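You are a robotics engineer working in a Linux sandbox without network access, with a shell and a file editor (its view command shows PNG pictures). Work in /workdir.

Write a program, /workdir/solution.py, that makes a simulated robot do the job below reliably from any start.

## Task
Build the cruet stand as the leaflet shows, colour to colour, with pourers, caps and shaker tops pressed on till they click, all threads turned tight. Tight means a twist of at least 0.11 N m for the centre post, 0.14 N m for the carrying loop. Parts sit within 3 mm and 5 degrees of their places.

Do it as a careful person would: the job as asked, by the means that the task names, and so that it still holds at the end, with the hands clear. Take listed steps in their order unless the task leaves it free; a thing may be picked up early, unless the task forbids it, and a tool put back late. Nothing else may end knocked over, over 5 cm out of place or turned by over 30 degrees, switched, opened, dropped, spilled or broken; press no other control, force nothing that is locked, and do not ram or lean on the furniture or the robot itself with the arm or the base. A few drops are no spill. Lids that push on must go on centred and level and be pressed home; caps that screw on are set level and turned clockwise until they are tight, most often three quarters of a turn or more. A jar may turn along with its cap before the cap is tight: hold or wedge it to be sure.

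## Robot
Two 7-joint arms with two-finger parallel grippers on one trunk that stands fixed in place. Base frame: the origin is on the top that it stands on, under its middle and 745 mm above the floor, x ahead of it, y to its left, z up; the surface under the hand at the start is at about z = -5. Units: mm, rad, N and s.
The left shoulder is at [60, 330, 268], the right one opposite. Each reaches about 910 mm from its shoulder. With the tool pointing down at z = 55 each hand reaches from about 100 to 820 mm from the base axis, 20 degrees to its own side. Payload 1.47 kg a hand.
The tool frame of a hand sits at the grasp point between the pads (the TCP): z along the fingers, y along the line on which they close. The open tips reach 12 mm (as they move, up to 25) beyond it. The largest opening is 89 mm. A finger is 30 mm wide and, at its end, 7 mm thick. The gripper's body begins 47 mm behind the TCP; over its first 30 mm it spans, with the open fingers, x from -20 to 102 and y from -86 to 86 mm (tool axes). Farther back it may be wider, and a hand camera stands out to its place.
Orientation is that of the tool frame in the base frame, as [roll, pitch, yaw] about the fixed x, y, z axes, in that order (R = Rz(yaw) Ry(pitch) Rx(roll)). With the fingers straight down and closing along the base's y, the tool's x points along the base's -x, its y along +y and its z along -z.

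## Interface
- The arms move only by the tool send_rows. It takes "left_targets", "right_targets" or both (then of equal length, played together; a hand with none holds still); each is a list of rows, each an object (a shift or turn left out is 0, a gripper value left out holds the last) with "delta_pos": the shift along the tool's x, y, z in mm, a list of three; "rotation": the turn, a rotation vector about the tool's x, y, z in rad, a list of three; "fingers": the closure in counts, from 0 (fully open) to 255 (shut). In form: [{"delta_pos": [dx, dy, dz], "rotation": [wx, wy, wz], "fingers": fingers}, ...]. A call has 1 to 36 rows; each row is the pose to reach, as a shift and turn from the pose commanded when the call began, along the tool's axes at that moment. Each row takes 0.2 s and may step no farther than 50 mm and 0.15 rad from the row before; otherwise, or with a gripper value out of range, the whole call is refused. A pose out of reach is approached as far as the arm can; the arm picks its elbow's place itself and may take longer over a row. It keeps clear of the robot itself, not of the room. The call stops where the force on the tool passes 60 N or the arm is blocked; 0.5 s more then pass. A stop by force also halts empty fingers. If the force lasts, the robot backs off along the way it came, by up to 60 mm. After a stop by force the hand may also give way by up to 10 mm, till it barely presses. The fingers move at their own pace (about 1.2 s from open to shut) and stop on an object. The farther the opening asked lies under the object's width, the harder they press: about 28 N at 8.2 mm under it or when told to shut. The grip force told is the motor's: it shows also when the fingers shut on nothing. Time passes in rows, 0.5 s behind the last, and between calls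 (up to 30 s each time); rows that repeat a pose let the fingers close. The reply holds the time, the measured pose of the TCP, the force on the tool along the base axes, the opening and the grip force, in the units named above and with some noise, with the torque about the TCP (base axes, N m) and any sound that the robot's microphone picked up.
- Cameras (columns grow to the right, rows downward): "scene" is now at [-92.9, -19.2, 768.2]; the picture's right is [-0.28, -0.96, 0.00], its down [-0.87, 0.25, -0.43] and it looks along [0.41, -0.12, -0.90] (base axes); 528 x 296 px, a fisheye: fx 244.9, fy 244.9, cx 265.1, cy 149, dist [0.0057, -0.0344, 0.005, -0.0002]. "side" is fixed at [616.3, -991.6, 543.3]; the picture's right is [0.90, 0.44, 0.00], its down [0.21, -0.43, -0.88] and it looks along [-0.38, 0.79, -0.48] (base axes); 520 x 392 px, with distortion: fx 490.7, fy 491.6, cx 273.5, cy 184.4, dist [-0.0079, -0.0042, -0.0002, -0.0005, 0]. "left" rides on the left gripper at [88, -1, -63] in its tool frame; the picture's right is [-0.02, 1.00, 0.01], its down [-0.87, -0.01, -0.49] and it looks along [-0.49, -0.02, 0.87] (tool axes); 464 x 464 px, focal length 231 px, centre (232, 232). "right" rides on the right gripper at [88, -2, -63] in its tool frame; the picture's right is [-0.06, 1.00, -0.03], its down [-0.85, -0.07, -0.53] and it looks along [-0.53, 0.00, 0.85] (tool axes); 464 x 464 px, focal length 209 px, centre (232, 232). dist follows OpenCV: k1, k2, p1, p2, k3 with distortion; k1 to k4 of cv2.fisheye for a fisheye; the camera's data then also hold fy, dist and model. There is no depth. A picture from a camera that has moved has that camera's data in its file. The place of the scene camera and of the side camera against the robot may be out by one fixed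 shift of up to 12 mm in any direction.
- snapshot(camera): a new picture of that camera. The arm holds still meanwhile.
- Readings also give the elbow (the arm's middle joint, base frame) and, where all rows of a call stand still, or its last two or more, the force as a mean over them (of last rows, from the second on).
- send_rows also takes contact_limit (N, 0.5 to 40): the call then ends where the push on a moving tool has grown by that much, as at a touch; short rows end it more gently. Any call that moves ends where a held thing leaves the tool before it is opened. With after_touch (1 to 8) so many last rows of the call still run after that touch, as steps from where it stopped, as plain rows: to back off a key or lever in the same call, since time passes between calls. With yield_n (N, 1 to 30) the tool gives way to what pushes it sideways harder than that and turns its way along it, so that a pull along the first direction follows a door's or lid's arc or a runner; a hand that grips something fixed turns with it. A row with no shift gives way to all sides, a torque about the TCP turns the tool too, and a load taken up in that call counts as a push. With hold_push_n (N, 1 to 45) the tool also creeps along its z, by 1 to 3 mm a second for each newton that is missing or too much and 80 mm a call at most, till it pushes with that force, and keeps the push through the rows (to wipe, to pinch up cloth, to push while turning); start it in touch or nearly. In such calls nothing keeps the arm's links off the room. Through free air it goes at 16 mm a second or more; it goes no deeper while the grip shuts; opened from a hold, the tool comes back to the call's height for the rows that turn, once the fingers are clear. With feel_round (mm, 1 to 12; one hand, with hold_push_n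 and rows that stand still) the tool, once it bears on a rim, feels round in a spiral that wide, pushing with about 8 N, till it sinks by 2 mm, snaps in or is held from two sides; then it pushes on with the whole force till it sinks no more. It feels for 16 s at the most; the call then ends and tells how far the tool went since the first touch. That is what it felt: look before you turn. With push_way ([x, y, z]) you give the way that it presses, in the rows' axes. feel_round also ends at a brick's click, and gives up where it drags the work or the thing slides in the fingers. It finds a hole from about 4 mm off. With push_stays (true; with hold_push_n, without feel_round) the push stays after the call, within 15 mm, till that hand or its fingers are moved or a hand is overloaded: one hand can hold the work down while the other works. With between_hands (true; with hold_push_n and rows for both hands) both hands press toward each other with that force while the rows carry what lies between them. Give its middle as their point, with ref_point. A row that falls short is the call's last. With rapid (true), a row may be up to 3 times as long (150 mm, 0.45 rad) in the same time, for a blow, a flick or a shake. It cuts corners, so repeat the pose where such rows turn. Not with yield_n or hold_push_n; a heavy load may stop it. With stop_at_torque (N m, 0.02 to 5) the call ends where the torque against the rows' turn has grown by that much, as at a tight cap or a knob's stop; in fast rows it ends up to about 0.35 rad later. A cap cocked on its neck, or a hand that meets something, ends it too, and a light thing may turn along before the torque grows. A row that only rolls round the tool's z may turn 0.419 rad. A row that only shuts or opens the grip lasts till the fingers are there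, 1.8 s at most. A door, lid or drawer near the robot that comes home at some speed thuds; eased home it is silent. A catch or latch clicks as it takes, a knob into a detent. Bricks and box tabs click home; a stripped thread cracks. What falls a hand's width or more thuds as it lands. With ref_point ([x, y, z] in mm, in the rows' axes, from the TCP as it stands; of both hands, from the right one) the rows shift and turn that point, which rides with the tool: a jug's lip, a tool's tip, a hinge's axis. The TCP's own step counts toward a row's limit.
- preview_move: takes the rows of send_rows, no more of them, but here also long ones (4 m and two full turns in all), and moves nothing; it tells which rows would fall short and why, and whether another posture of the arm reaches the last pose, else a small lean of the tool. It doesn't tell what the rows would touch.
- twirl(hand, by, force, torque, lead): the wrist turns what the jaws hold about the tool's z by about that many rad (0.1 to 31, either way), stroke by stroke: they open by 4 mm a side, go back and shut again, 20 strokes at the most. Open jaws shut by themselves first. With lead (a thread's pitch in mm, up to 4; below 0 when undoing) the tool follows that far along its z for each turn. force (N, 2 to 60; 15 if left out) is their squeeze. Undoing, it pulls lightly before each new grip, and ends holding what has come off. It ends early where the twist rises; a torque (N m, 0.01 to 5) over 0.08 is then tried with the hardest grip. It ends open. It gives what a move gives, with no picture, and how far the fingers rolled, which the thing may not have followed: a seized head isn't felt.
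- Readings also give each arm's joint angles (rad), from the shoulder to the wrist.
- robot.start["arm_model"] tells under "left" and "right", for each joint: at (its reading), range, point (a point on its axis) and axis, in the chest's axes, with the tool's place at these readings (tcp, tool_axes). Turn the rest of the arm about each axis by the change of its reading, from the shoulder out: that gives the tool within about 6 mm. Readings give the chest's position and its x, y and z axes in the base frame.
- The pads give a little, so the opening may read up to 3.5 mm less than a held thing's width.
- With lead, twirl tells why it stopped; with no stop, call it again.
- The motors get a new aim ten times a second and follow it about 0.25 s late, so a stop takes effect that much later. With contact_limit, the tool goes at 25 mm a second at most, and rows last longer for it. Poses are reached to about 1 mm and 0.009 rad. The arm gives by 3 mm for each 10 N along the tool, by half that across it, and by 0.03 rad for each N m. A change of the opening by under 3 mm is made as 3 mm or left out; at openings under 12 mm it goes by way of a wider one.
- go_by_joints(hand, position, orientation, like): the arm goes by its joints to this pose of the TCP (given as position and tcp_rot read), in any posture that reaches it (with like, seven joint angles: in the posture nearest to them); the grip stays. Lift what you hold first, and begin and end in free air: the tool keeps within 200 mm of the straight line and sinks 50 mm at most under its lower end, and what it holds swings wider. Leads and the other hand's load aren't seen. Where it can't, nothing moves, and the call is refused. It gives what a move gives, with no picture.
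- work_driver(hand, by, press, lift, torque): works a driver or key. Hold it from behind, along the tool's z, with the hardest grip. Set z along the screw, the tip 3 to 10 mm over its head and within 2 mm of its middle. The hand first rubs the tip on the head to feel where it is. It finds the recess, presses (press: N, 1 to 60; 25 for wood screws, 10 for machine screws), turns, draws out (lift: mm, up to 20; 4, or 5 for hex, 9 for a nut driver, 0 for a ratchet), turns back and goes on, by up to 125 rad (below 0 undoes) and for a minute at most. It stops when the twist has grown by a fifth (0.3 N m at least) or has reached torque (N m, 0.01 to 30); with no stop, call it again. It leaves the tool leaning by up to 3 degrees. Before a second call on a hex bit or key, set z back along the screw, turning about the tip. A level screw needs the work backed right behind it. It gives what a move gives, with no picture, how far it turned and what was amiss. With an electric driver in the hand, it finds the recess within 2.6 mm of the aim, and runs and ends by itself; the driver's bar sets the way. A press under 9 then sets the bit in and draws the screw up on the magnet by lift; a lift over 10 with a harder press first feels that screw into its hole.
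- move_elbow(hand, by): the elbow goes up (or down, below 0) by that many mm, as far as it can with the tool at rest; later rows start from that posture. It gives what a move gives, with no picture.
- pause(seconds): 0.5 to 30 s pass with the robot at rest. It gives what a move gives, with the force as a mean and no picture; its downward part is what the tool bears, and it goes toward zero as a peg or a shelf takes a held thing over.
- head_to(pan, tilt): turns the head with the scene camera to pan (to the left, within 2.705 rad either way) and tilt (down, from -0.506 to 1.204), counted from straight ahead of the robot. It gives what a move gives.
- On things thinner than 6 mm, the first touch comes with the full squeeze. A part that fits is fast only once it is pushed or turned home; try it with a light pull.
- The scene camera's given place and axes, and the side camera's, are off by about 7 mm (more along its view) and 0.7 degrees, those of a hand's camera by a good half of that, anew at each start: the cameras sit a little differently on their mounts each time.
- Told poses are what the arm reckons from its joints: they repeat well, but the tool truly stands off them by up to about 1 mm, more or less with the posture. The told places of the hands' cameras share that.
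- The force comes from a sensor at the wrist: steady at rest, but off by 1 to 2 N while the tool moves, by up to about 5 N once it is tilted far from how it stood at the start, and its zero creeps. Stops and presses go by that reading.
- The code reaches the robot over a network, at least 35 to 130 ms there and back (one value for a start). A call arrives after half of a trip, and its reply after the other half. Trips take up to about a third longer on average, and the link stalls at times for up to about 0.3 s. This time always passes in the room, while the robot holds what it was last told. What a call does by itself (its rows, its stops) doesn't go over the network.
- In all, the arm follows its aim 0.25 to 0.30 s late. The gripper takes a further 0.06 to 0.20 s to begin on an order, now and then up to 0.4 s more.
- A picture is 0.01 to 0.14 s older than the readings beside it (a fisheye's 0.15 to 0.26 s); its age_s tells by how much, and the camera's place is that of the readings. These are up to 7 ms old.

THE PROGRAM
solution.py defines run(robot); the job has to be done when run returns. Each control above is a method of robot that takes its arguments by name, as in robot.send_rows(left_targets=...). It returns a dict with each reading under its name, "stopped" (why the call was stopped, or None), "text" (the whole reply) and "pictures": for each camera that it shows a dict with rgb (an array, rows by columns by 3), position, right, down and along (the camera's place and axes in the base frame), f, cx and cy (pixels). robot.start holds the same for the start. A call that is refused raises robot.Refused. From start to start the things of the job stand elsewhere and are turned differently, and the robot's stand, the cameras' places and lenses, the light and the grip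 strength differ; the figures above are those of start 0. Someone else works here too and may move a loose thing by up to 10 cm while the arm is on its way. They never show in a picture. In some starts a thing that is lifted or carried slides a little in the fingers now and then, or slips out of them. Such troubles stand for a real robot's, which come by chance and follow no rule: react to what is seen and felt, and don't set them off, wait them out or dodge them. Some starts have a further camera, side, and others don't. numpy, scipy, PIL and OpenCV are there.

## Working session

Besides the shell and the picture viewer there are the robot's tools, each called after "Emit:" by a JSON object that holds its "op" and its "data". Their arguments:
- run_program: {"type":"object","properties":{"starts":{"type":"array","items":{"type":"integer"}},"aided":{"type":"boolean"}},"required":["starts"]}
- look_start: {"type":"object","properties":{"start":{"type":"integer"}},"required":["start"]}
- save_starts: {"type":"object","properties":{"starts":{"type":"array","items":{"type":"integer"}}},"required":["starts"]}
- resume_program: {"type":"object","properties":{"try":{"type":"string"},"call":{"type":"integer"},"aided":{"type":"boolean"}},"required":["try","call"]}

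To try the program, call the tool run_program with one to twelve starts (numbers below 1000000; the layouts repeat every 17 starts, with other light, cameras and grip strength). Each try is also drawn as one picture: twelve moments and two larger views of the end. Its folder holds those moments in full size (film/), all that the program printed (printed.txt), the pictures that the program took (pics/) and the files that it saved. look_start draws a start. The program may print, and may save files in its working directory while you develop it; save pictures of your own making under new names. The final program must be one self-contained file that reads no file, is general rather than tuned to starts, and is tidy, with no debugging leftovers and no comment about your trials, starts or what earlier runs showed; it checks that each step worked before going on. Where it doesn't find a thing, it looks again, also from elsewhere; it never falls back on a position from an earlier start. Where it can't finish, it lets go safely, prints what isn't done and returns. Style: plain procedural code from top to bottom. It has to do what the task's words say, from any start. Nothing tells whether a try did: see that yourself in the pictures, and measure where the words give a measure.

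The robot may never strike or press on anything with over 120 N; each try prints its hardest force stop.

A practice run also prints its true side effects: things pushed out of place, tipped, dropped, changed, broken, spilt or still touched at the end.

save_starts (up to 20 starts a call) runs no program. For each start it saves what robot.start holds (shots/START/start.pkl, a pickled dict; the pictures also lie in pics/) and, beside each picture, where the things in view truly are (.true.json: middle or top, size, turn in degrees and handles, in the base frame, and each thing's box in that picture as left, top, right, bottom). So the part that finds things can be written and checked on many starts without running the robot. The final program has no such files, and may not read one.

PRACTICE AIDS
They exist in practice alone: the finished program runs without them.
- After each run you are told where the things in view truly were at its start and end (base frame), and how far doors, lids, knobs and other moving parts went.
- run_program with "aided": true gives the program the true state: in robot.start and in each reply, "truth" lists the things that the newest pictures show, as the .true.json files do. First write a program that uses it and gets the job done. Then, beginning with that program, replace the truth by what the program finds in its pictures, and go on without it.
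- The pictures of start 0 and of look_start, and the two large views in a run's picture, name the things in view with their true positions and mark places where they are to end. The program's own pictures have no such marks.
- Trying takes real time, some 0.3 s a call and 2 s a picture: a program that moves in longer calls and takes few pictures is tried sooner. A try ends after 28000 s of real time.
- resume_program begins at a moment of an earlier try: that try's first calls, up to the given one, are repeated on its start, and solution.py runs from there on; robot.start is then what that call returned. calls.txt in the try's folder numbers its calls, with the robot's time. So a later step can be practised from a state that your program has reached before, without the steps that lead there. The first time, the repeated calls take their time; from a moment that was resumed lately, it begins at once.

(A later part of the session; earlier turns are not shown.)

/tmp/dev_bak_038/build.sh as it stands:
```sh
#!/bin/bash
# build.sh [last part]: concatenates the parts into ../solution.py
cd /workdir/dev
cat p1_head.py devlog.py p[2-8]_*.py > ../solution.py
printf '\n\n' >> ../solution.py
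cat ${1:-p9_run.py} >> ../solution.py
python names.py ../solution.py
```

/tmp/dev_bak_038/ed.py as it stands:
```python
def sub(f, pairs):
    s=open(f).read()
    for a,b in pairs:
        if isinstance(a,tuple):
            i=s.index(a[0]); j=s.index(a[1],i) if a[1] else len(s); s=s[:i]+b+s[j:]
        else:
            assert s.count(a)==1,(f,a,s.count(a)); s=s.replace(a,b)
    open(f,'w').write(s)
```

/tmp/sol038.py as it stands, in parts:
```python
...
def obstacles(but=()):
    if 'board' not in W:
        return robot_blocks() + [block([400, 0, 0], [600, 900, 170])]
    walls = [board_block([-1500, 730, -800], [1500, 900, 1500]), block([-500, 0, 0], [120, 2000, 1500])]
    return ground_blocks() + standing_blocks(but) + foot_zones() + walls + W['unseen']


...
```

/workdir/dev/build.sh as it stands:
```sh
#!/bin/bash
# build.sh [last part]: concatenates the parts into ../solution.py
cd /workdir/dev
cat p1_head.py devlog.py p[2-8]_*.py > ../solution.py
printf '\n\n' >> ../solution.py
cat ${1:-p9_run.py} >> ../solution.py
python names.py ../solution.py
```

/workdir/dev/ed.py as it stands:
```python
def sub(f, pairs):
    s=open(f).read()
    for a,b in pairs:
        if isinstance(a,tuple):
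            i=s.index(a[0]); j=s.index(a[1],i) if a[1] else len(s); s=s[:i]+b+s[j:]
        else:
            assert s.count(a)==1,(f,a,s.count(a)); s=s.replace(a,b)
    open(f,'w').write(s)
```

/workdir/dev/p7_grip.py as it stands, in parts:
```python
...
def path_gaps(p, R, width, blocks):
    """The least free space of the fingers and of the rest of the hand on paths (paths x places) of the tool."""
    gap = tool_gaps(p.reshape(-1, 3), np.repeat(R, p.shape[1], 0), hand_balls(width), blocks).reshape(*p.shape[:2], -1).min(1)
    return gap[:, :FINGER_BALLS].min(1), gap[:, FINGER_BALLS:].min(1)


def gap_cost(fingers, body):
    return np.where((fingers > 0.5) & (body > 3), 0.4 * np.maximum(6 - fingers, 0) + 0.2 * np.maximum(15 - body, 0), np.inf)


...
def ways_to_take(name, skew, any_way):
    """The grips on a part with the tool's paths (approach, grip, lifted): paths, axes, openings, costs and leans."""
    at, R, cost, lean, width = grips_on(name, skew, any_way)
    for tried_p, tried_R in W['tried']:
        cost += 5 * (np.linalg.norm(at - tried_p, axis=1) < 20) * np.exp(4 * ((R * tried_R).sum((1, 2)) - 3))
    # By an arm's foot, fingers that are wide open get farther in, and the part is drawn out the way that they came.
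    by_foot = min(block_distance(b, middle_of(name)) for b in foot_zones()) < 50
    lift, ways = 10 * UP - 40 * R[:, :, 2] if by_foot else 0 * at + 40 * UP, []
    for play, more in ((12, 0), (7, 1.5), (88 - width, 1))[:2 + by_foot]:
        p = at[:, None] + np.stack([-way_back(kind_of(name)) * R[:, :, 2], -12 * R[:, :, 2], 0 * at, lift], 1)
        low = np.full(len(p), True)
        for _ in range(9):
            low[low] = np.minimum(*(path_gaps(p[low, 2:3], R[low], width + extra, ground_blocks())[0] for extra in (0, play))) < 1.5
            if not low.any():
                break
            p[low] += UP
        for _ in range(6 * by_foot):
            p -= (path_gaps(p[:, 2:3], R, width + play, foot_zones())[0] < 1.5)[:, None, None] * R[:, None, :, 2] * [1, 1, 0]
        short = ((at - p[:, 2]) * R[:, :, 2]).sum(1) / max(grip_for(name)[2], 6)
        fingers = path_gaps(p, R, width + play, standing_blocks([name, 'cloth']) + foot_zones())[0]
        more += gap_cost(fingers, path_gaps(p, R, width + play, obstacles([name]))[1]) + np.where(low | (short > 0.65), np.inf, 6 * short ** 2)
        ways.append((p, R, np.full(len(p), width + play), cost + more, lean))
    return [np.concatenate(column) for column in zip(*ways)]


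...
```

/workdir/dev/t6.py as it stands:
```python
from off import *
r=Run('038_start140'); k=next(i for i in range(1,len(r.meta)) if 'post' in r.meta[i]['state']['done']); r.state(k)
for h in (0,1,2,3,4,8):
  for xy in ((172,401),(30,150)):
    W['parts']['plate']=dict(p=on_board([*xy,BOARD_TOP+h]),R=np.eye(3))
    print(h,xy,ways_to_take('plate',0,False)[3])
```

```bash
cd /workdir/dev && cat p8_job.py
```

```text
# ---------------------------------------------------------------- the stand

# For each kind: the height of its seat over the wells' rims; and, over that seat, the height to which it is
# carried, the one at which it meets a rim if it is off centre, and the most at which it rests once it is in.
SEATS = dict(post=(-4.6, 30, 12, 8), plate=(30.2, 124, 108, 9), sleeve=(41.2, 114, 97, 9), loop=(130.3, 26, 8.5, 7.5),
             cruet=(-4.6, 115, 38, 2.5), shaker=(-4.6, 115, 38, 2.5), pourer=(87.4, 28, 14, 7), cap=(107.4, 34, 19, 14), top=(66.5, 45, 7, 5.5))


def carrier_of(name):
    """The bottle on which a small part belongs."""
    return colour_of(name) + (' shaker' if kind_of(name) == 'top' else ' cruet')


def seat_of(name):
    kind, (p, R) = kind_of(name), W['base']
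    height = p[2] + SEATS[kind][0]
    if kind in SMALL and carrier_of(name) in W['mounted']:
        bottle = W['parts'][carrier_of(name)]
        p = bottle['p'] + KINDS[kind_of(carrier_of(name))]['height'] * bottle['R'][:, 2]
    elif kind in BOTTLES + SMALL:
        p = p + R @ WELLS[colour_of(name)]
    return np.r_[p[:2], height]


def refit(name, p, R, views, reach, twist=0.0):
    """Finds an upright thing again near a pose, at the same height: (merit, p, R)."""
    kind = kind_of(name)
    axes = [turn(UP, yaw) @ R for yaw in np.arange(-twist, twist + 0.01, 0.04)]
    _, p, R = best_poses(name, grid(p + KINDS[kind]['middle'] * R[:, 2], reach, reach, 1.5).reshape(-1, 3), axes, views, 1)[0]
    p, R, _ = fit(KINDS[kind]['shape'], p, R, views, [3, 3, 0.3, 1e-4, 1e-4, 0.1], 0.1 if name == 'base' else 1.0)
    return merit(name, p, R, views), p, R


def move_stand(before, after):
    """Lets the base and all that it bears follow one of its parts from one pose to another."""
    R = after[1] @ before[1].T
    shift = after[0] - R @ before[0]
    W['base'] = (R @ W['base'][0] + shift, R @ W['base'][1])
    for name in W['mounted']:
        W['parts'][name] = dict(p=R @ W['parts'][name]['p'] + shift, R=R @ W['parts'][name]['R'])


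def plate_turn(R):
    """By how much the rings of a plate with these axes are turned off the wells."""
    return wrap(6 * (bearing(R[:, 0]) - bearing(W['base'][1][:, 0]))) / 6


def find_stand(views):
    """Corrects the stand's pose, and the plate's turn on it."""
    views = without(views, [b for name in W['mounted'] if name != 'plate' for b in part_blocks(name)])
    laden = any(kind_of(name) in BOTTLES for name in W['mounted'])
    if views and not laden:
        score, p, R = refit('base', *W['base'], views, 9, 0.4)
        if score < 0.4:
            _, rough_p, rough_R = find_base(views)
            score, p, R = max((score, p, R), refit('base', np.r_[rough_p[:2], p[2]], rough_R, views, 9, 0.2), key=lambda f: f[0])
        log('base', score, p - W['base'][0], np.degrees(bearing(R[:, 0])))  # DEV
        if score > 0.25:
            move_stand(W['base'], (np.r_[p[:2], W['base'][0][2]], R))
    if 'plate' in W['mounted']:
        plate = W['parts']['plate']
        score, p, R = refit('plate', plate['p'], plate['R'], views, 6, 0.12 if laden else 0.52)
        if score < 0.3:
            score, p, R = max((score, p, R), refit('plate', plate['p'], plate['R'], views, 24, 0.4), key=lambda f: f[0])
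        log('plate', score, p - W['base'][0], np.degrees(bearing(R[:, 0])))  # DEV
        if score > 0.25 and not laden:
            W['parts']['plate'] = dict(p=p, R=R)
        elif score > 0.25:
            # Bottles turn the plate toward the wells. Little of it shows between them, so beyond that only a plain shift counts.
            before = plate_turn(plate['R'])
            plate['R'] = turn(UP, np.clip(plate_turn(R), *sorted((0, before))) - before) @ plate['R']
            if max(np.hypot(*(p - plate['p'] + (R - plate['R']) @ at)[:2]) for at in WELLS.values()) > 2.5:
                move_stand((plate['p'], plate['R']), (np.r_[p[:2], plate['p'][2]], R))


def stack_of(name):
    """The mounted parts of a part's colour, from the bottle up."""
    return [other for other in W['mounted'] if colour_of(other) == colour_of(name) and kind_of(other) in BOTTLES + SMALL]


def leaning(bottle, height, lean):
    """The point at a height over the wells' rims on the axis of a bottle that leans in its ring."""
    pivot = np.r_[seat_of(bottle)[:2], W['base'][0][2] + 22]
    return pivot + (height - 22) * lean[:, 2] + 14 * np.hypot(*lean[:2, 2]) * UP


def lean_of(bottle, views):
    """The turn by which a bottle, with what it bears, leans in its ring; None unless the views plainly show one."""
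    names = stack_of(bottle)
    leans = [np.eye(3)] + [turn(heading(way), tilt) for tilt in (0.12, 0.18, 0.24, 0.3, 0.36) for way in np.arange(0, 6.28, 0.065 / tilt)]
    shifts, scores = grid([0, 0, 0], 3, 3, 1.5).reshape(-1, 3), []
    for lean in leans:
        middles = [leaning(bottle, SEATS[kind_of(name)][0] + KINDS[kind_of(name)]['middle'], lean) for name in names]
        scores.append(np.mean([match(kind_of(name), middle + shifts, lean, views) for name, middle in zip(names, middles)], 0).max())
    log('lean', bottle, scores[0], max(scores[1:]), leans[1 + np.argmax(scores[1:])][:, 2])  # DEV
    return leans[np.argmax(scores)] if max(scores) > max(scores[0] + 0.05, 0.24) else None


def set_upright(hand, bottle, lean):
    """Takes a leaning bottle by its topmost part and turns it back."""
    upright = {name: W['parts'][name] for name in stack_of(bottle)}
    W['parts'].update({name: dict(p=leaning(bottle, SEATS[kind_of(name)][0], lean), R=lean) for name in upright})
    head = stack_of(bottle)[-1]
    goal = leaning(bottle, SEATS[kind_of(head)][0] + 1.5, np.eye(3))
    plan = plan_grip(head, hand, upright_goals(goal), 10)
    if np.isfinite(plan['cost']) and grasp(head, plan):
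        hand = plan['hand']
        feel_to(hand, *tool_for(hand, goal, lean.T @ held_pose(hand)[1]), 6, 3.0)
        let_go(hand)
    W['parts'].update(upright)


def look_at_stand(hand, name):
    """Two views of a part's seat. They correct the stand's pose, and a bottle that leans there is set upright."""
    kind, stack = kind_of(name), stack_of(name)
    for tries_left in (2, 1, 0):
        target = np.r_[seat_of(name)[:2], W['base'][0][2] + min(SEATS[kind][0] + KINDS[kind]['middle'], 90)]
        in_line = [other for other in W['mounted'] if np.linalg.norm((seat_of(other) - target)[:2]) < 10]
        views = look_round(hand, target, 170 if kind in SMALL else 200, 2, in_line)
        find_stand(views)
        lean = lean_of(stack[0], views) if stack and tries_left else None
        if lean is None:
            return views
        set_upright(hand, stack[0], lean)


def inspect(hand, name, least=0.25):
    """Tells whether a mounted part sits in its place. One that doesn't, at a second look either, no longer counts as mounted."""
    kind = kind_of(name)
    for eye in (hand, other_hand(hand)):
        views = look_at_stand(eye, name)
        _, p, R = refit(name, seat_of(name), turn(UP, bearing(W['parts'][name]['R'][:, 0])), views, 4.5, 1.6 * (name == 'loop'))
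        p, R, _ = fit(KINDS[kind]['shape'], p, R, views, [3, 3, 3, 0.004, 0.004, 0.2])
        score, off = outline_merit(kind, p, R, views), p - seat_of(name)
        log('INSPECT', name, score, off, np.degrees(np.arccos(R[2, 2])), [v['n'] for v in views])  # DEV
        if score > least and np.hypot(*off[:2]) < 6.5 and abs(off[2]) < (7 if name in TWISTS else 3.6):
            W['parts'].update({other: dict(p=np.r_[p[:2], W['parts'][other]['p'][2]], R=np.eye(3)) for other in stack_of(name)})
            W['parts'][name] = dict(p=p, R=R)
            return True
    W['mounted'].remove(name)
    W['done'] = [other for other in W['done'] if other != name]
    return False


# ---------------------------------------------------------------- setting, pressing and turning

# Where a part is tried in turn, in steps from its seat along the pads and across them.
POKES = [(0, 0), (-1, 0), (1, 0), (0, 1), (0, -1), (-2, 0), (2, 0), (-1, -1), (1, 1), (-1, 1), (1, -1),
         (0, 2), (0, -2), (-3, 0), (3, 0)]


def ring_offset(name):
    """How far the plate's ring stands off the well of a bottle."""
    plate, seat = W['parts']['plate'], seat_of(name)
    return min(((plate['p'] + plate['R'] @ at - seat) * [1, 1, 0] for at in WELLS.values()), key=np.linalg.norm)


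def set_in(hand, p, R):
    """Lowers the held part onto its seat; where it meets a rim, it tries again a little to the side."""
    name = W['held'][hand]['name']
    _, rise, entry, rest = SEATS[kind_of(name)]
    at, axes = tool_for(hand, p, R)
    across = unit(axes[:, 1] * [1, 1, 0])
    lead_in, pokes = (ring_offset(name), POKES[:5] + POKES[:1]) if kind_of(name) in BOTTLES else (np.zeros(3), POKES)
    # Pads that lie across a pourer land on the bottle's neck before it is in.
    rest += 2 * (kind_of(name) == 'pourer' and axes[2, 2] > -0.55)
    if name == 'loop':
        # It sinks onto its stud by so little that the stud's top is felt first, beside the hole.
        beside = at - 7 * unit(axes[:, 2] * [1, 1, 0] + 0.01 * np.cross(across, UP))
        slide(hand, beside + (entry + 8) * UP, axes, step=12)
        rest, pokes = min(feel_to(hand, beside - 6 * UP, axes, 4, 3.0) - 6.55, entry + 5), POKES[:5] + POKES
        log('NOTE stud', round(rest + 0.55, 1))  # DEV
        slide(hand, beside + (max(rest, entry) + 6) * UP, axes, step=12)
    heights = []
    for x, y in pokes:
        aim = at + 2.2 * (x * np.cross(across, UP) + y * across)
        slide(hand, np.r_[(aim + lead_in)[:2], W['aim'][hand][0][2]], axes)
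        if np.linalg.norm(lead_in) > 1 and feel_to(hand, aim + lead_in + 22 * UP, axes, 4, 4.0) < 2:
            feel_to(hand, aim + 12 * UP, axes, 4, 3.0)
        height = feel_to(hand, aim - 6 * UP, axes, 4, 3.0) - 6
        log('poke', x, y, height, lead_in)  # DEV
        if not holds(hand) or -5 < height < rest:
            return holds(hand)
        if not -5 < height < entry + 10:
            break
        heights.append(height)
        if len(heights) == 5 and name == 'loop':
            rest = max(rest, np.median(heights) - 1.2)
        # A bottle that rests equally high wherever it is tried has slid in the fingers.
        if len(heights) == 5 and kind_of(name) in BOTTLES and np.median(heights) - min(heights) < 0.8:
            rest = 9
        slide(hand, np.r_[W['aim'][hand][0][:2], at[2] + max(height, entry) + 5], axes, step=12)
    slide(hand, np.r_[W['aim'][hand][0][:2], at[2] + max(height + 5, rise)], axes, step=12)
    return False


def reach_for(hands, name, at, R, cost, width):
    """Brings an empty hand to 35 mm before the best of some tool poses at a part. Gives the hand and that pose."""
    p = np.stack([at - 35 * R[:, :, 2], at], 1)
    cost = cost + gap_cost(*path_gaps(p, R, width, obstacles([name])))
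    cost[path_gaps(p, R, width, part_blocks(name))[1] < 3] = np.inf
    for hand in hands:
        q, total = reach_cost(hand, p, R, cost, 48, joints(hand))
        for k in np.argsort(total)[:min(3, np.isfinite(total).sum())]:
            set_opening(hand, width)
            if park(other_hand(hand)) and travel(hand, q[k]):
                return hand, at[k], R[k]
    return None, None, None


def align_plate():
    """While the plate's rings stand off the wells, the finger tips go into a ring, over to its well, and spread there."""
    hand = nearer_hand(W['base'][0])
    for _ in range(3):
        plate = W['parts']['plate']
        angle, rings = plate_turn(plate['R']), np.array([plate['R'] @ at for at in WELLS.values()] * 2)
        if abs(angle) < 0.035:
            return
        R = np.array([tool_axes(bearing(ring), tilt) for ring, tilt in zip(rings, np.repeat([-0.25, -0.4], 6))])
        tips = np.r_[plate['p'][:2], seat_of('plate')[2] - 5] + rings
        hand, at, R = reach_for((hand, other_hand(hand)), 'plate', tips - tip_reach(0) * R[:, :, 2], R, np.repeat([0, 2], 6), 0)
        if not hand:
            return
        if feel_to(hand, at, R, 4) < 2:
            # Under the loop the plate is stiff, and the arm gives a little.
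            feel_to(hand, at + (60 * angle + 2 * np.sign(angle) * ('loop' in W['mounted'])) * R[:, 1], R, 8, 2.0)
            set_opening(hand, 24)
        draw_off(hand, 0, 35)
        look_at_stand(hand, 'plate')


# For each small part: the height at which the finger tips press it, and their opening as they come down.
PRESSES = dict(pourer=(20, 13), cap=(23, 0), top=(13, 0))


def push_home(hand, most, lowest):
    """Pushes down, harder and harder and giving way to the side, till a click is heard or the tool gets too low; then eases off."""
    idle = force(hand)
    for _ in range(24):
        push = force(hand) - idle
        if W['clicked'] or push[2] > most or tool_pose(hand)[0][2] < lowest:
            break
        if slide(hand, W['aim'][hand][0] + np.clip(0.25 * push, -1.5, 1.5) * [1, 1, 0] - 2 * UP, step=4)['stopped']:
            break
    slide(hand, tool_pose(hand)[0], step=6)


def press_on(hand, name):
    """Presses a part home. Where the grip can't give enough force, the finger tips press on its middle."""
    if hand in W['held']:
        push_home(hand, 46, (tool_pose(hand)[0] + seat_of(name) - held_pose(hand)[0])[2] - 2.5)
        let_go(hand)
    if W['clicked']:
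        return True
    height, width = PRESSES[kind_of(name)]
    tilts = np.repeat([0, -0.12, -0.25], 24)
    R = np.array([tool_axes(k * np.pi / 12, tilt) for k, tilt in enumerate(tilts)])
    at = seat_of(name) + height * UP - tip_reach(width) * R[:, :, 2] - 10 * (tilts < 0)[:, None] * R[:, :, 0]
    hand, at, R = reach_for((hand, other_hand(hand)), name, at, R, -12 * tilts, width)
    if not hand:
        return False
    if 0.5 < feel_to(hand, at - 5 * UP, R, 4, 3.0) < 20:
        log('press touch', tool_pose(hand)[0] - at)  # DEV
        set_opening(hand, 0)
        push_home(hand, 50, at[2] - 5)
    set_opening(hand, 1.7 * width)
    slide(hand, W['aim'][hand][0] + 55 * UP, R, step=15)
    return W['clicked']


# For each thread: the twist that counts as tight (N m).
TWISTS = dict(post=0.11, loop=0.14)


def twist(hand, angle, step, push, **options):
    """Turns the tool clockwise about the upright, pushing down so that the base doesn't turn along. True if the torque stopped it."""
    down, count = -W['aim'][hand][1][2], max(int(np.ceil(angle / step)), 1)
    rows = [dict(rotation=(down * angle * (k + 1) / count).tolist()) for k in range(count)]
    reply = W['robot'].send_rows(**{hand + '_targets': rows}, hold_push_n=push, push_way=down.tolist(), **options)
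    return 'torque' in (take_reply(hand, reply, None)['stopped'] or '')


def run_down(hand, name, width):
    """Spins a thread down from above, with a new grip after each half turn, till it binds."""
    q, (p, R) = joints(hand), tool_pose(hand)
    clockwise = np.sign(forward(hand, q)[3][0, 6] @ -UP)
    for _ in range(dict(post=11, loop=18)[name]):
        set_opening(hand, width)
        roll = (clockwise * q[6] + bearing(R[:, 0]) - bearing(tool_pose(hand)[1][:, 0]) + 2.8) % np.pi - 2.8
        axes = tool_axes(bearing(R[:, 0]) + clockwise * q[6] - roll)
        if not swing_to(hand, inverse(hand, p, axes, np.r_[q[:6], clockwise * roll], 5)[0][0]):
            break
        set_opening(hand, 0)
        if opening(hand) < 2:
            break
        gripped_at = tool_pose(hand)[0]
        if twist(hand, min(2.6 - roll, np.pi), 0.16, 6, stop_at_torque=0.06):
            return True
        # A hand that is off the thread's axis is drawn toward that axis as it turns.
        p = p + np.clip((tool_pose(hand)[0] - gripped_at) / 2, -1.5, 1.5) * [1, 1, 0]
    return False


def tighten(hand, name, ahead):
    """Grips a part whose axis lies ahead of the TCP, and turns it on in small steps till it is well tight or the pads slip."""
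    def felt():
        return W['reply'][hand + '_wrist_torque'][2] - ahead / 1000 * np.cross(tool_pose(hand)[1][:, 2], force(hand))[2]

    twists = [felt()]
    set_opening(hand, 0)
    for k in range(14 if opening(hand) > 2 else 0):
        twist(hand, 0.05, 0.025, 12 + k, ref_point=[0, 0, ahead])
        twists.append(felt())
        log('twist', twists[-1] - twists[0])  # DEV
        if np.mean(twists[-2:]) - twists[0] > TWISTS[name] + 0.08:
            return True
    return sum(felt_twist - twists[0] > TWISTS[name] + 0.04 for felt_twist in twists) > 3


def screw_on(hand, name):
    """Screws the post or the loop down and tight. The post is too thin above to take the last twist, so that is given low down."""
    width, height = dict(post=(30, 108), loop=(53, 47))[name]
    part = W['parts'][name]
    if name == 'post' and hand in W['held'] and tool_pose(hand)[1][2, 2] < -0.999:
        del W['held'][hand]
    else:
        if hand in W['held']:
            let_go(hand)
            W['parts'][name] = part
        yaws = bearing(part['R'][:, 1]) + np.arange(0, 6.28, KINDS[name].get('period', np.pi / 4))
        R = np.array([tool_axes(yaw) for yaw in yaws])
        hand, at, R = reach_for((hand, other_hand(hand)), name, np.tile(part['p'] + height * UP, (len(R), 1)), R, 0 * yaws, width)
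        if not hand:
            return False
        if feel_to(hand, at, R, 5) > 4:
            draw_off(hand, width, 70)
            return False
    tight = run_down(hand, name, width)
    set_opening(hand, width)
    tight = tight and (name == 'post' or tighten(hand, name, 0))
    draw_off(hand, width, 70)
    if tight and name == 'post':
        R = np.array([tool_axes(k * np.pi / 12, tilt) for tilt in (-0.62, -0.7) for k in range(24)])
        hand, at, R = reach_for((hand, other_hand(hand)), name, seat_of(name) + 22 * UP - 16 * R[:, :, 2], R, np.zeros(48), 32)
        if not hand:
            return False
        tight = feel_to(hand, at, R, 5) < 4 and tighten(hand, name, 16)
        draw_off(hand, 32, 40)
    return tight
```

```bash
cd /workdir/dev && cat p1_head.py p9_run.py
```

```text
"""Builds the cruet stand in the leaflet's order.

The hand cameras find the parts and are calibrated on the wells of the base. Each part is measured
from close by, taken with a grip that also suits its place, set there by touch, and then checked.
Lengths are in mm, angles in rad and forces in N; places are in the robot's base frame.
"""
from functools import lru_cache

import cv2
import numpy as np
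from scipy.sparse.csgraph import dijkstra
from scipy.spatial.transform import Rotation as Rot

HANDS = ('left', 'right')
UP = np.array([0.0, 0.0, 1.0])

# All that is known in this run: the robot, its last readings, the parts and what stands around.
W = {}


def unit(v):
    v = np.asarray(v, float)
    return v / (np.linalg.norm(v, axis=-1, keepdims=True) + 1e-12)


def turn(axis, angle):
    return Rot.from_rotvec(unit(axis) * angle).as_matrix()


def heading(angle):
    return np.array([np.cos(angle), np.sin(angle), 0.0])


def bearing(v):
    return np.arctan2(v[1], v[0])


def wrap(angle):
    return (angle + np.pi) % (2 * np.pi) - np.pi


def tool_axes(yaw, tilt=0.0):
    """Fingers down and the camera on the side of yaw; a tilt over 0 raises the camera's side."""
    return turn(UP, yaw) @ turn([0, 1, 0], -tilt) @ np.diag([1.0, -1.0, -1.0])
# ---------------------------------------------------------------- the job

def move_aside(hand, name, most):
    """Moves a part to a free spot. False if there is no grip for that which costs less than most."""
    for rest, count in ((0, 1), (1, 1), (0, 8), (1, 8))[:2 if np.isfinite(most) else 4]:
        for spare in spare_goals(name, rest, count, most):
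            plan = plan_grip(name, hand, spare, 30, True)
            if plan['cost'] < most:
                if take(name, plan):
                    put_down(plan['hand'], spare)
                return True
    return False


def pick(name):
    """Measures a part and takes it; gives the hand. If it lies awkwardly, it is only moved, or else a part that hems it in."""
    known = name in W['parts'] and 'lost' not in W['parts'][name]
    hand = known and plan_to_seat(name, nearer_hand(middle_of(name)))['hand']
    if not (hand and measure(hand, name)):
        if not find_again(name):
            return None
        hand = nearer_hand(middle_of(name))
    plan = plan_to_seat(name, hand)
    if plan['cost'] > 10 + min(len(W['tried']), 4) and move_aside(hand, name, plan['cost'] - 4):
        return None
    if np.isfinite(plan['cost']):
        return plan['hand'] if take(name, plan) else None
    loose = sorted((np.linalg.norm(middle_of(other) - middle_of(name)), other) for other in W['parts'] if other not in W['mounted'])
    for distance, other in loose[1:4]:
        if distance < 160 and measure(hand, other) and move_aside(hand, other, np.inf):
            break
    return None


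def place(hand, name):
    """Sets the held part on its seat and keeps hold of it. If it sits badly in the hand or doesn't go there, it is laid down."""
    if not check_grip(hand):
        put_down(hand, [])
        return False
    goal = bring(hand, seat_goals(name), SEATS[kind_of(name)][1])
    if goal and check_grip(hand) and set_in(hand, *goal):
        p, R = held_pose(hand)
        W['parts'][name] = dict(p=np.r_[seat_of(name)[:2], p[2]], R=R)
        W['mounted'].append(name)
        W['tried'].clear()
        return True
    if goal:
        slide(hand, W['aim'][hand][0] + 35 * UP, step=15)
    put_down(hand, sum(spare_goals(name, count=3), []) if holds(hand) else [], 60)
    if goal and stack_of(name):
        inspect(hand, stack_of(name)[-1])
    elif goal:
        look_at_stand(hand, name)
    return False


def mount(name):
    """One try at a part: sets it in its place unless it is there, fastens it, and looks at the outcome."""
    kind, hand = kind_of(name), nearer_hand(W['base'][0])
    W['clicked'] = False
    if name not in W['mounted']:
        if 'plate' in W['mounted'] and W['mounted'][-1] in ('sleeve', 'loop'):
            align_plate()
        hand = pick(name)
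        if not (hand and place(hand, name)):
            return
    fast = True
    if name in TWISTS:
        fast = screw_on(hand, name)
    elif kind in SMALL:
        fast = press_on(hand, name)
    elif hand in W['held']:
        let_go(hand)
    # A bare neck or spout looks a little like the part that goes on it, so without a click that has to show plainly.
    if inspect(hand, name, 0.37 if kind in SMALL and not fast else 0.25) and fast:
        W['done'].append(name)


def needed_for(name):
    """The parts that have to be done before a part can go on."""
    if kind_of(name) == 'cap':
        return [colour_of(name) + ' pourer']
    return [carrier_of(name)] if kind_of(name) in SMALL else PARTS[:min(PARTS.index(name), 4)]


def build():
    """Mounts all that is missing, step by step. A part that fails is tried again after the others of its step."""
    for kinds in (('post',), ('plate',), ('sleeve',), ('loop',), BOTTLES, ('pourer',), ('cap',), ('top',)):
        for name in 2 * [name for name in PARTS if kind_of(name) in kinds]:
            for _ in range(6):
                if name not in W['done'] and all(other in W['done'] for other in needed_for(name)):
                    log('==', name, _)  # DEV
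                    mount(name)
                if name not in W['parts']:
                    break


def run(robot):
    begin(robot)
    try:
        if survey():
            build()
            log('== review')  # DEV
            for stack in (stack_of(colour) for colour in COLOURS):
                if stack:
                    inspect(nearer_hand(seat_of(stack[-1])), stack[-1])
            build()
    except robot.Refused as refusal:
        print('The robot refused a move:', refusal)
    for hand in list(W['held']):
        put_down(hand, [])
    for hand in HANDS:
        park(hand)
    undone = [name for name in PARTS if name not in W['done']]
    print('Not done: ' + ', '.join(undone) if undone else 'The cruet stand is built.')
```

```bash
cd /workdir/dev && cat > /tmp/e1.py <<'EOF'
from ed import sub
sub('p7_grip.py', [("""        more += gap_cost(fingers, path_gaps(p, R, width + play, obstacles([name]))[1]) + np.where(low | (short > 0.65), np.inf, 6 * short ** 2)
""", """        low |= short > (1.2 if name == 'plate' else 0.65)
        more += gap_cost(fingers, path_gaps(p, R, width + play, obstacles([name]))[1]) + np.where(low, np.inf, 6 * short ** 2)
""")])
EOF
PYTHONPATH=. python /tmp/e1.py && ./build.sh && python t6.py 2>&1 | tail -40
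```

```text
unused: ['_copy']
0 (172, 401) [ inf 8.39 6.96 6.96 6.96 6.96 8.48  inf  inf  inf  inf  inf  inf  inf 9.89 8.46 8.46 8.46 8.46 9.78  inf  inf  inf  inf  inf  inf]
0 (30, 150) [ inf 8.65  inf  inf 6.96  inf  inf  inf  inf  inf  inf  inf  inf  inf 9.47  inf  inf 8.46  inf  inf  inf  inf  inf  inf  inf  inf]
1 (172, 401) [ inf 6.55 5.11 5.11 5.11 5.11 6.64  inf  inf  inf  inf  inf  inf  inf 8.05 6.61 6.61 6.61 6.61 7.93  inf  inf  inf  inf  inf  inf]
1 (30, 150) [ inf 6.8   inf  inf 5.11  inf  inf  inf  inf  inf  inf  inf  inf  inf 7.62  inf  inf 6.61  inf  inf  inf  inf  inf  inf  inf  inf]
2 (172, 401) [  inf  4.99  3.55  3.55  3.55  3.55  5.08  9.75  9.75   inf   inf  9.75  9.75   inf  6.49  5.05  5.05  5.05  5.05  6.37 11.25 11.25 13.55   inf 11.25 11.25]
2 (30, 150) [  inf  5.24   inf   inf  3.55   inf   inf  9.75   inf   inf 11.52   inf   inf   inf  6.06   inf   inf  5.05   inf   inf 11.25   inf   inf 12.36   inf   inf]
3 (172, 401) [  inf  3.71  2.27  2.27  2.27  2.27  3.8   7.96  7.96   inf   inf  7.96  7.96   inf  5.21  3.77  3.77  3.77  3.77  5.09  9.46  9.46 11.76   inf  9.46  9.46]
3 (30, 150) [  inf  3.96   inf   inf  2.27   inf   inf  7.96   inf   inf  9.72   inf   inf   inf  4.78   inf   inf  3.77   inf   inf  9.46   inf   inf 10.57   inf   inf]
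4 (172, 401) [  inf  2.71  1.28  1.28  1.28  1.28  2.8   6.44  6.44   inf   inf  6.44  6.44   inf  4.21  2.78  2.78  2.78  2.78  4.1   7.94  7.94 10.24   inf  7.94  7.94]
4 (30, 150) [ inf 2.97  inf  inf 1.28  inf  inf 6.44  inf  inf 8.21  inf  inf  inf 3.79  inf  inf 2.78  inf  inf 7.94  inf  inf 9.05  inf  inf]
8 (172, 401) [ inf 1.28 0.   0.   0.   0.   1.53 3.14 3.14  inf  inf 3.14 3.14  inf 2.78 1.5  1.5  1.5  1.5  2.82 4.64 4.64 6.94  inf 4.64 4.64]
8 (30, 150) [ inf 1.69  inf  inf 0.    inf  inf 3.14  inf  inf 4.9   inf  inf  inf 2.51  inf  inf 1.5   inf  inf 4.64  inf  inf 5.74  inf  inf]
```

```bash
cd /workdir/dev && cat p2_arm.py
```

```text
# ---------------------------------------------------------------- kinematics

def load_arms(start):
    chest = np.array(start['chest position'], float)
    for hand in HANDS:
        model = start['arm_model'][hand]
        axis = unit(model['axis'])
        W['arm'][hand] = dict(
            at=np.array(model['at']), low=np.array(model['range'])[:, 0], high=np.array(model['range'])[:, 1],
            point=np.array(model['point']) + chest, axis=axis, cross=[np.cross(np.eye(3), a) for a in axis],
            tcp=np.array(model['tcp']) + chest, axes=Rot.from_matrix(np.array(model['tool_axes']).T).as_matrix())


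def forward(hand, q):
    """For rows of joint angles: the TCP, the tool's axes, and a point and the axis of each joint."""
    arm, q = W['arm'][hand], np.atleast_2d(q)
    R, shift = np.tile(np.eye(3), (len(q), 1, 1)), np.zeros((len(q), 3))
    points, axes = np.zeros((len(q), 7, 3)), np.zeros((len(q), 7, 3))
    for j in range(7):
        points[:, j] = R @ arm['point'][j] + shift
        axes[:, j] = R @ arm['axis'][j]
        K, angle = arm['cross'][j], (q[:, j] - arm['at'][j])[:, None, None]
        R = R @ (np.eye(3) + np.sin(angle) * K + (1 - np.cos(angle)) * (K @ K))
        shift = points[:, j] - R @ arm['point'][j]
    return R @ arm['tcp'] + shift, R @ arm['axes'], points, axes


EASY_POSTURE = np.array([0, -0.2, 0, 2.1, 0, 1.2, 0])
EASY_WEIGHT = np.array([0.3, 0.6, 0.7, 0.3, 0.45, 0.35, 0.15])


def inverse(hand, p, R, q, steps, relax=0):
    """Joint angles near q for tool poses. The first `relax` steps also draw toward an easy posture."""
    arm, q = W['arm'][hand], np.atleast_2d(q).copy()
    for step in range(steps):
        tcp, axes, points, joint_axes = forward(hand, q)
        error = np.hstack([(p - tcp) / 250, Rot.from_matrix(R @ axes.transpose(0, 2, 1)).as_rotvec()])
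        J = np.concatenate([np.cross(joint_axes, tcp[:, None] - points) / 250, joint_axes], 2)
        pull = np.zeros_like(q)
        if step < relax:
            pull = 0.5 * (np.clip(q, arm['low'] + 0.4, arm['high'] - 0.4) - q) + 0.15 * EASY_WEIGHT ** 2 * (EASY_POSTURE - q)
        rest = error - np.einsum('njk,nj->nk', J, pull)
        dq = pull + (J @ np.linalg.solve(J.transpose(0, 2, 1) @ J + 1e-3 * np.eye(6), rest[:, :, None]))[:, :, 0]
        q += dq / np.maximum(1, np.abs(dq).max(1) / 0.6)[:, None]
        if relax:
            q[:, ::2] = wrap(q[:, ::2])
    return q, (np.linalg.norm(error, axis=1) < 4e-3) & (joint_room(hand, q) > 0.04)


def joint_room(hand, q):
    arm = W['arm'][hand]
    return np.minimum(q - arm['low'], arm['high'] - q).min(-1)


# ---------------------------------------------------------------- clearance

def tip_reach(width):
    """How far the finger tips stand beyond the TCP at an opening."""
    return np.sqrt(55.0 ** 2 - (width / 2 - 9.0) ** 2) - 30.0


def hand_balls(width):
    """Balls (x, y, z, radius) that fill the hand, in its tool frame; those of the fingers come first."""
    tip, balls = tip_reach(width), []
    for side in (-1, 1):
        balls += [(x, side * (width / 2 + 3.5), tip - z, 3.5) for x in (-12, -4, 4, 12) for z in (3, 12, 23, 35)]
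        balls += [(x, side * (width / 2 + 9), tip - z, 5) for x in (-5, 5) for z in (18, 32)]
    for side in (-1, 1):
        balls += [(0, side * (width / 2 + 12), tip - 47, 14), (0, side * (width / 2 + 26), tip - 61, 13),
                  (0, side * (56 + 0.25 * width), -33 - 0.38 * width, 13)]
    for z in (-56, -74, -94, -116, -138):
        back, front = -12 + 0.16 * (z + 56), 21 - 0.08 * (z + 56)
        balls += [(x, y, z, 12) for x in (back, front) for y in (-43, -26, -9, 9, 26, 43)]
        balls += [(4, y, z, 12) for y in ((-43, -26, -9, 9, 26, 43) if z == -56 else (-43, 43))]
    balls += [(x, y, z, 9) for x in (-51, -38) for y in (-16, 0, 16) for z in (-88, -101, -114)]
    balls += [(93, 0, -79, 27), (72, 0, -97, 12), (52, 0, -111, 12), (0, 45, -165, 14), (0, -45, -165, 14)]
    balls += [(0, 0, z, 46) for z in (-165, -200, -235, -268)]
    return np.array(balls, float)


FINGER_BALLS = 40


def arm_balls(points, axes):
    """Balls round the links from the shoulder to the wrist, for rows of joint points and axes."""
    shoulder, upper, elbow, wrist = points[:, 1], points[:, 2], points[:, 3], points[:, 5]
    middles = [shoulder, (shoulder + upper) / 2, (upper + elbow) / 2, elbow + 95 * axes[:, 3]]
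    # The forearm bends out to the side, both behind the elbow and before the wrist.
    back = ((elbow - wrist) * axes[:, 4]).sum(1)[:, None] * axes[:, 4]
    middles += [wrist + 0.85 * back + 55 * axes[:, 3], wrist + 0.27 * back + 60 * axes[:, 5], wrist + 60 * axes[:, 5]]
    middles += [elbow + t * (wrist - elbow) for t in (0.25, 0.5, 0.75, 1.0)]
    return np.stack(middles, 1), np.array([95.0, 85, 105, 55, 60, 50, 50, 100, 85, 70, 68])


def block(middle, half, radius=0.0, axes=np.eye(3)):
    """An obstacle: a box whose edges along its z are rounded by radius, so also a cylinder."""
    return dict(middle=np.array(middle, float), half=np.array(half, float), radius=radius, axes=axes)


def block_distance(b, X):
    d = np.abs((X - b['middle']) @ b['axes']) - b['half']
    x, y, z = d[..., 0], d[..., 1], d[..., 2]
    flat = np.hypot(np.maximum(x, 0), np.maximum(y, 0)) + np.minimum(np.maximum(x, y), 0) - b['radius']
    return np.hypot(np.maximum(flat, 0), np.maximum(z, 0)) + np.minimum(np.maximum(flat, z), 0)


def gaps(X, radii, blocks):
    """The free space round each ball, up to 40 mm."""
    gap = np.full(X.shape[:-1], 40.0)
    middle = X.mean(-2)
    extent = (np.linalg.norm(X - middle[:, None], axis=-1) + radii).max(-1)
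    for b in blocks:
        near = block_distance(b, middle) < extent + 40
        if near.any():
            gap[near] = np.minimum(gap[near], block_distance(b, X[near]) - radii)
    return gap


def tool_gaps(p, R, balls, blocks):
    return gaps(balls[:, :3] @ R.transpose(0, 2, 1) + p[:, None], balls[:, 3], blocks)


def robot_blocks():
    blocks = [block([0, 0, 30], [0, 0, 45], 56), block([0, 0, 105], [78, 26, 22]), block([-35, 0, 450], [45, 0, 380], 30)]
    for hand in HANDS:
        x, y, z = W['arm'][hand]['point'][0]
        blocks += [block([x, y, z / 2], [0, 0, z / 2], 56), block([x, y, 0], [0, 0, 12], 65)]
    return blocks


def foot_zones():
    """The zones round the feet of its arms into which the robot doesn't let a hand."""
    return [block(W['arm'][hand]['point'][0] * [1, 1, 0] + [17, 0, z], [0, 0, z - 30], radius)
            for hand in HANDS for z, radius in ((66, 68), (115, 49))]


def posture_gaps(hand, q, blocks, other_q):
    """The least free space of an arm's links, and of its hand toward the robot's own arms."""
    tcp, axes, *pivots = forward(hand, q)
    links, radii = arm_balls(*pivots)
    gap = gaps(links[:, 2:], radii[2:], blocks).min(1)
    spine = np.array([[0, 0, 0], [0, 0, -90], [90, 0, -80], [0, 0, -170], [0, 0, -260.0]])
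    spine_radii = np.array([45.0, 68, 25, 48, 48])
    own = np.concatenate([links, spine @ axes.transpose(0, 2, 1) + tcp[:, None]], 1)
    radii = np.r_[radii, spine_radii]
    gap = np.minimum(gap, (np.linalg.norm(own[:, -6:] - own[:, :1], axis=2) - radii[-6:] - 80).min(1))
    tcp, axes, *pivots = forward(other_hand(hand), other_q)
    other = np.vstack([arm_balls(*pivots)[0][0], spine @ axes[0].T + tcp])
    between = np.linalg.norm(own[:, :, None] - other, axis=3) - np.r_[radii[:-5], spine_radii + [20, 20, 40, 20, 20]][:, None] - radii
    return np.minimum(gap, between.min((1, 2)))


# ---------------------------------------------------------------- moving

def other_hand(hand):
    return HANDS[1 - HANDS.index(hand)]


def joints(hand):
    return np.array(W['reply'][hand + '_joint angles'], float)


def opening(hand):
    return W['reply'][hand + '_width']


def force(hand):
    return np.array(W['reply'][hand + '_contact_force'], float)


def tool_pose(hand):
    reply = W['reply']
    return np.array(reply[hand + '_position'], float), Rot.from_euler('xyz', reply[hand + '_tcp_rot']).as_matrix()


def take_reply(hand, reply, aim):
    """Keeps the readings, and the pose that the next rows count from."""
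    W['reply'] = reply
    W['clicked'] |= any(line.startswith('heard') and ('snap' in line or 'click' in line) for line in reply['text'].split('\n'))
    W['aim'][hand] = tool_pose(hand) if aim is None or reply['stopped'] or 'out of reach' in reply['text'] else aim
    log_reply(hand, reply, aim)  # DEV
    return reply


def rows_along(hand, poses, step, swing=0.14):
    """Rows that lead through the poses in straight lines."""
    p0, R0 = W['aim'][hand]
    rows, (p1, R1) = [], (p0, R0)
    for p, R in poses:
        w = Rot.from_matrix(R1.T @ R).as_rotvec()
        count = int(max(1, np.ceil(np.linalg.norm(p - p1) / step), np.ceil(np.linalg.norm(w) / swing)))
        for t in np.arange(1, count + 1) / count:
            rotation = Rot.from_matrix(R0.T @ R1) * Rot.from_rotvec(t * w)
            rows.append(dict(delta_pos=(R0.T @ (p1 + t * (p - p1) - p0)).tolist(), rotation=rotation.as_rotvec().tolist()))
        p1, R1 = p, R
    return rows


def slide(hand, p, R=None, step=40.0, swing=0.14, **options):
    """Moves the tool in a straight line."""
    R = W['aim'][hand][1] if R is None else R
    step = max(step, np.linalg.norm(p - W['aim'][hand][0]) / 35)
    rows = rows_along(hand, [(p, R)], step, swing)
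    return take_reply(hand, W['robot'].send_rows(**{hand + '_targets': rows}, **options), (np.array(p), R))


def feel_to(hand, p, R, limit, step=5.0):
    """Moves the tool in a straight line till it bears on something. Gives how far it stays short."""
    way, short = unit(p - W['aim'][hand][0]), np.inf
    for _ in range(6):
        stopped = slide(hand, p, R, step, contact_limit=limit)['stopped']
        before, short = short, (p - tool_pose(hand)[0]) @ way
        if not stopped or before - short < 1:
            break
    return short


def set_opening(hand, width):
    if abs(opening(hand) - width) < 1.5:
        return
    counts = int(np.clip(round(255 * (1 - width / 89.0)), 0, 255))
    take_reply(hand, W['robot'].send_rows(**{hand + '_targets': [dict(fingers=counts)]}), W['aim'][hand])


def clearance(hand, q, balls, blocks):
    """The free space of an arm and its hand in each of some postures."""
    tcp, axes = forward(hand, q)[:2]
    return np.minimum(tool_gaps(tcp, axes, balls, blocks).min(1), 15 + posture_gaps(hand, q, blocks, joints(other_hand(hand))))


def leg_cost(hand, q0, q1, balls, blocks, first, last, margin):
    """What a straight way in the joints costs beyond its time. On a route's first and last leg, a gap may open from a narrow end."""
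    q = np.linspace(q0, q1, int(np.abs(q1 - q0).max() / 0.04) + 4)
    gap, opened = clearance(hand, q, balls, blocks), 2.0 * np.arange(len(q)) - 4
    least = np.where(first & (gap > gap[0] + opened) | last & (gap > gap[-1] + opened[::-1]), 40, gap).min()
    tcp = forward(hand, q)[0]
    # A part is carried low where that can be done.
    height = np.maximum(tcp[:, 2] - (200 if hand in W['held'] else 460), 0).sum()
    return np.inf if least < margin else 0.4 * max(22 - least, 0) + 3e-4 * height + 0.002 * np.linalg.norm(np.diff(tcp, axis=0), axis=1).sum()


def raised(hand, q):
    """Postures with the tool higher up, drawn back, or nearer to the arm's foot, as far as the arm can follow."""
    tcp, axes = forward(hand, q)[:2]
    inward, found = unit((W['arm'][hand]['point'][0] - tcp[0]) * [1, 1, 0]), []
    for way, steps in ((UP, (70, 140, 210)), (-axes[0, :, 2], (50, 110)), (inward + UP, (100, 200))):
        via = q
        for step in steps:
            via, ok = inverse(hand, tcp + step * way, axes, via, 8)
            if not ok[0] or tcp[0, 2] + step > 470:
                break
            found.append(via[0])
    return found


def midway(hand, q0, q1):
    """Postures between two others, with the tool at several heights on an arc round the arm's foot."""
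    foot, found = W['arm'][hand]['point'][0] * [1, 1, 0], []
    ends = forward(hand, np.array([q0, q1]))[0] - foot
    for t in (0.3, 0.5, 0.7):
        seed = q0 + t * (q1 - q0)
        axes = forward(hand, seed)[1][0]
        radius = max(np.hypot(ends[:, 0], ends[:, 1]) @ [1 - t, t], 290)
        place = foot + radius * heading(np.clip(bearing(ends.T) @ [1 - t, t], -1.1, 1.1))
        upright = Rot.align_vectors([-UP], [axes[:, 2]])[0].as_matrix() @ axes
        places = place + np.tile([180, 260, 380], 2)[:, None] * UP
        q, ok = inverse(hand, places, np.repeat([axes, upright], 3, 0), np.tile(seed, (6, 1)), 14)
        found += list(q[ok])
    return found


def swing_to(hand, q):
    """One straight way in the joints, in pieces short enough for the robot to take it as it is."""
    way = np.linspace(joints(hand), q, 21)
    tcp, axes = forward(hand, way)[:2]
    bulge = np.linalg.norm(tcp - np.linspace(tcp[0], tcp[-1], 21), axis=1).max()
    tips_load = hand in W['held'] and (axes[:, 2] @ axes[0, 2]).min() < np.cos(0.65)
    if bulge > 150 or tips_load or tcp[:, 2].min() < min(tcp[0, 2], tcp[-1, 2]) - 35:
        return swing_to(hand, way[10]) and swing_to(hand, q)
    try:
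        reply = W['robot'].go_by_joints(hand=hand, position=tcp[-1].tolist(), like=q.tolist(),
                                        orientation=Rot.from_matrix(axes[-1]).as_euler('xyz').tolist())
    except W['robot'].Refused:
        log('refused', hand, q, joints(hand), _sys.exc_info()[1])  # DEV
        return False
    W['trail'][hand] = [way[0]] + W['trail'][hand][:5]
    return not take_reply(hand, reply, (tcp[-1], axes[-1]))['stopped']


def travel(hand, q):
    """Takes the arm to a posture on the cheapest route that keeps it, and what it holds, clear of all else."""
    blocks, q0 = obstacles(), joints(hand)
    balls = np.vstack([hand_balls(opening(hand)), held_balls(hand)])
    rest = np.r_[W['park'][hand][:6], (q0[6] + q[6]) / 2]
    vias = np.array(raised(hand, q0) + raised(hand, q) + midway(hand, q0, q) + [rest])
    nodes = np.vstack([q0, q, *W['trail'][hand], vias[clearance(hand, vias, balls, blocks) > 5]])
    # The way by which the arm has come needs less of a margin.
    margins = np.r_[1, 5, [1] * len(W['trail'][hand]), [5] * len(vias)]
    time = np.abs(nodes[:, None] - nodes).max(2) + 0.7
    extra = np.full(time.shape, np.nan)
    while True:
        # A leg is only checked once it lies on the best route so far.
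        before, route = dijkstra(time + np.where(np.isnan(extra), 1.5, extra), indices=0, return_predecessors=True)[1], [1]
        while before[route[0]] >= 0:
            route.insert(0, before[route[0]])
        if route[0] != 0:
            log('no route', hand, q0, q)  # DEV
            return False
        unchecked = [(a, b) for a, b in zip(route, route[1:]) if np.isnan(extra[a, b])]
        if not unchecked:
            return all(swing_to(hand, nodes[k]) for k in route[1:])
        a, b = unchecked[0] if unchecked[-1][1] != 1 else unchecked[-1]
        extra[a, b] = extra[b, a] = leg_cost(hand, nodes[a], nodes[b], balls, blocks, a == 0, b == 1, margins[[a, b]].max())


def choose_parks(y):
    """Postures in which the hands wait, high up and out of the way of work at y."""
    for hand in HANDS:
        x, side, _ = W['arm'][hand]['point'][0]
        place = np.array([x, side, 450]) + 280 * heading(np.clip(y / 300, -0.6, 0.6) * (y * side > 0))
        W['park'][hand] = inverse(hand, place, tool_axes(0), EASY_POSTURE, 30, relax=20)[0][0]


def park(hand):
    q = np.r_[W['park'][hand][:6], np.clip(joints(hand)[6], -2, 2)]
    if np.abs(joints(hand) - q)[:6].max() < 0.05 or travel(hand, q):
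        return True
    p, R = W['aim'][hand]
    return p[2] < 350 and feel_to(hand, p + 60 * UP, R, 8) < 50 and travel(hand, q)


def find_postures(hand, p, R, blocks, coming_from):
    """For paths of tool poses (paths x poses): the best joint angles at the first pose, and their cost.

    The cost is infinite where the arm can't follow a path."""
    count, length = p.shape[:2]
    wrist = p[:, -1] - 247 * R[:, -1, :, 2] - W['arm'][hand]['point'][0]
    toward = np.arctan2(wrist[:, 1], wrist[:, 0]) * W['arm'][hand]['axis'][0, 2]
    seeds = np.array([[0, -0.2, 0, 2.1, 0, 1.2, 0], [0.8, -0.5, -0.8, 2.4, -0.6, 1.2, 0], [-0.8, -0.5, 0.8, 2.4, 0.6, 1.2, 0],
                      [0, 0.2, 0, 2.1, 2.0, 0.6, -2], [0, 0.2, 0, 2.1, -2.0, 0.6, 2]])
    index = np.repeat(np.arange(count), len(seeds))
    q = np.tile(seeds, (count, 1))
    q[:, 0] += toward[index]
    q, ok = inverse(hand, p[index, -1], R[index, -1], q, 24, relax=19)
    cost = np.zeros(len(q))
    for k in range(length - 1, -1, -1):
        q, index, cost = q[ok], index[ok], cost[ok]
        if not len(q):
            return np.zeros((count, 7)), np.full(count, np.inf)
        before = q
        q, ok = inverse(hand, p[index, k], R[index, k], q, 6)
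        gap = posture_gaps(hand, q, blocks, W['park'][other_hand(hand)])
        ok &= (gap > 0) & (np.abs(q - before)[:, :6].max(1) < 0.7)
        strain = (((q - EASY_POSTURE) * EASY_WEIGHT) ** 2).sum(1) + 12 * np.maximum(0.3 - joint_room(hand, q), 0) + 3 * (q[:, 5] < 0.1)
        cost = np.maximum(cost, strain + 0.06 * (40 - gap) + 8 * np.maximum(0.7 - q[:, 3], 0) + 20 * np.maximum(q[:, 3] - 2.85, 0))
    cost = np.where(ok, cost + 0.3 * (np.abs(q - coming_from) * [1, 1, 1, 1, 2, 2, 1]).max(1), np.inf)
    best_q, best = np.zeros((count, 7)), np.full(count, np.inf)
    order = np.argsort(-cost)
    best_q[index[order]], best[index[order]] = q[order], cost[order]
    return best_q, best


def begin(robot):
    W.clear()
    W.update(robot=robot, reply=robot.start, arm={}, aim={}, park={}, held={}, parts={}, mounted=[], done=[], fixtures=[], cloths=[], tried=[],
             clicked=False, mount={hand: np.zeros(6) for hand in HANDS}, trail={hand: [] for hand in HANDS})
    load_arms(robot.start)
    for hand in HANDS:
        W['aim'][hand] = tool_pose(hand)
    choose_parks(0)
```

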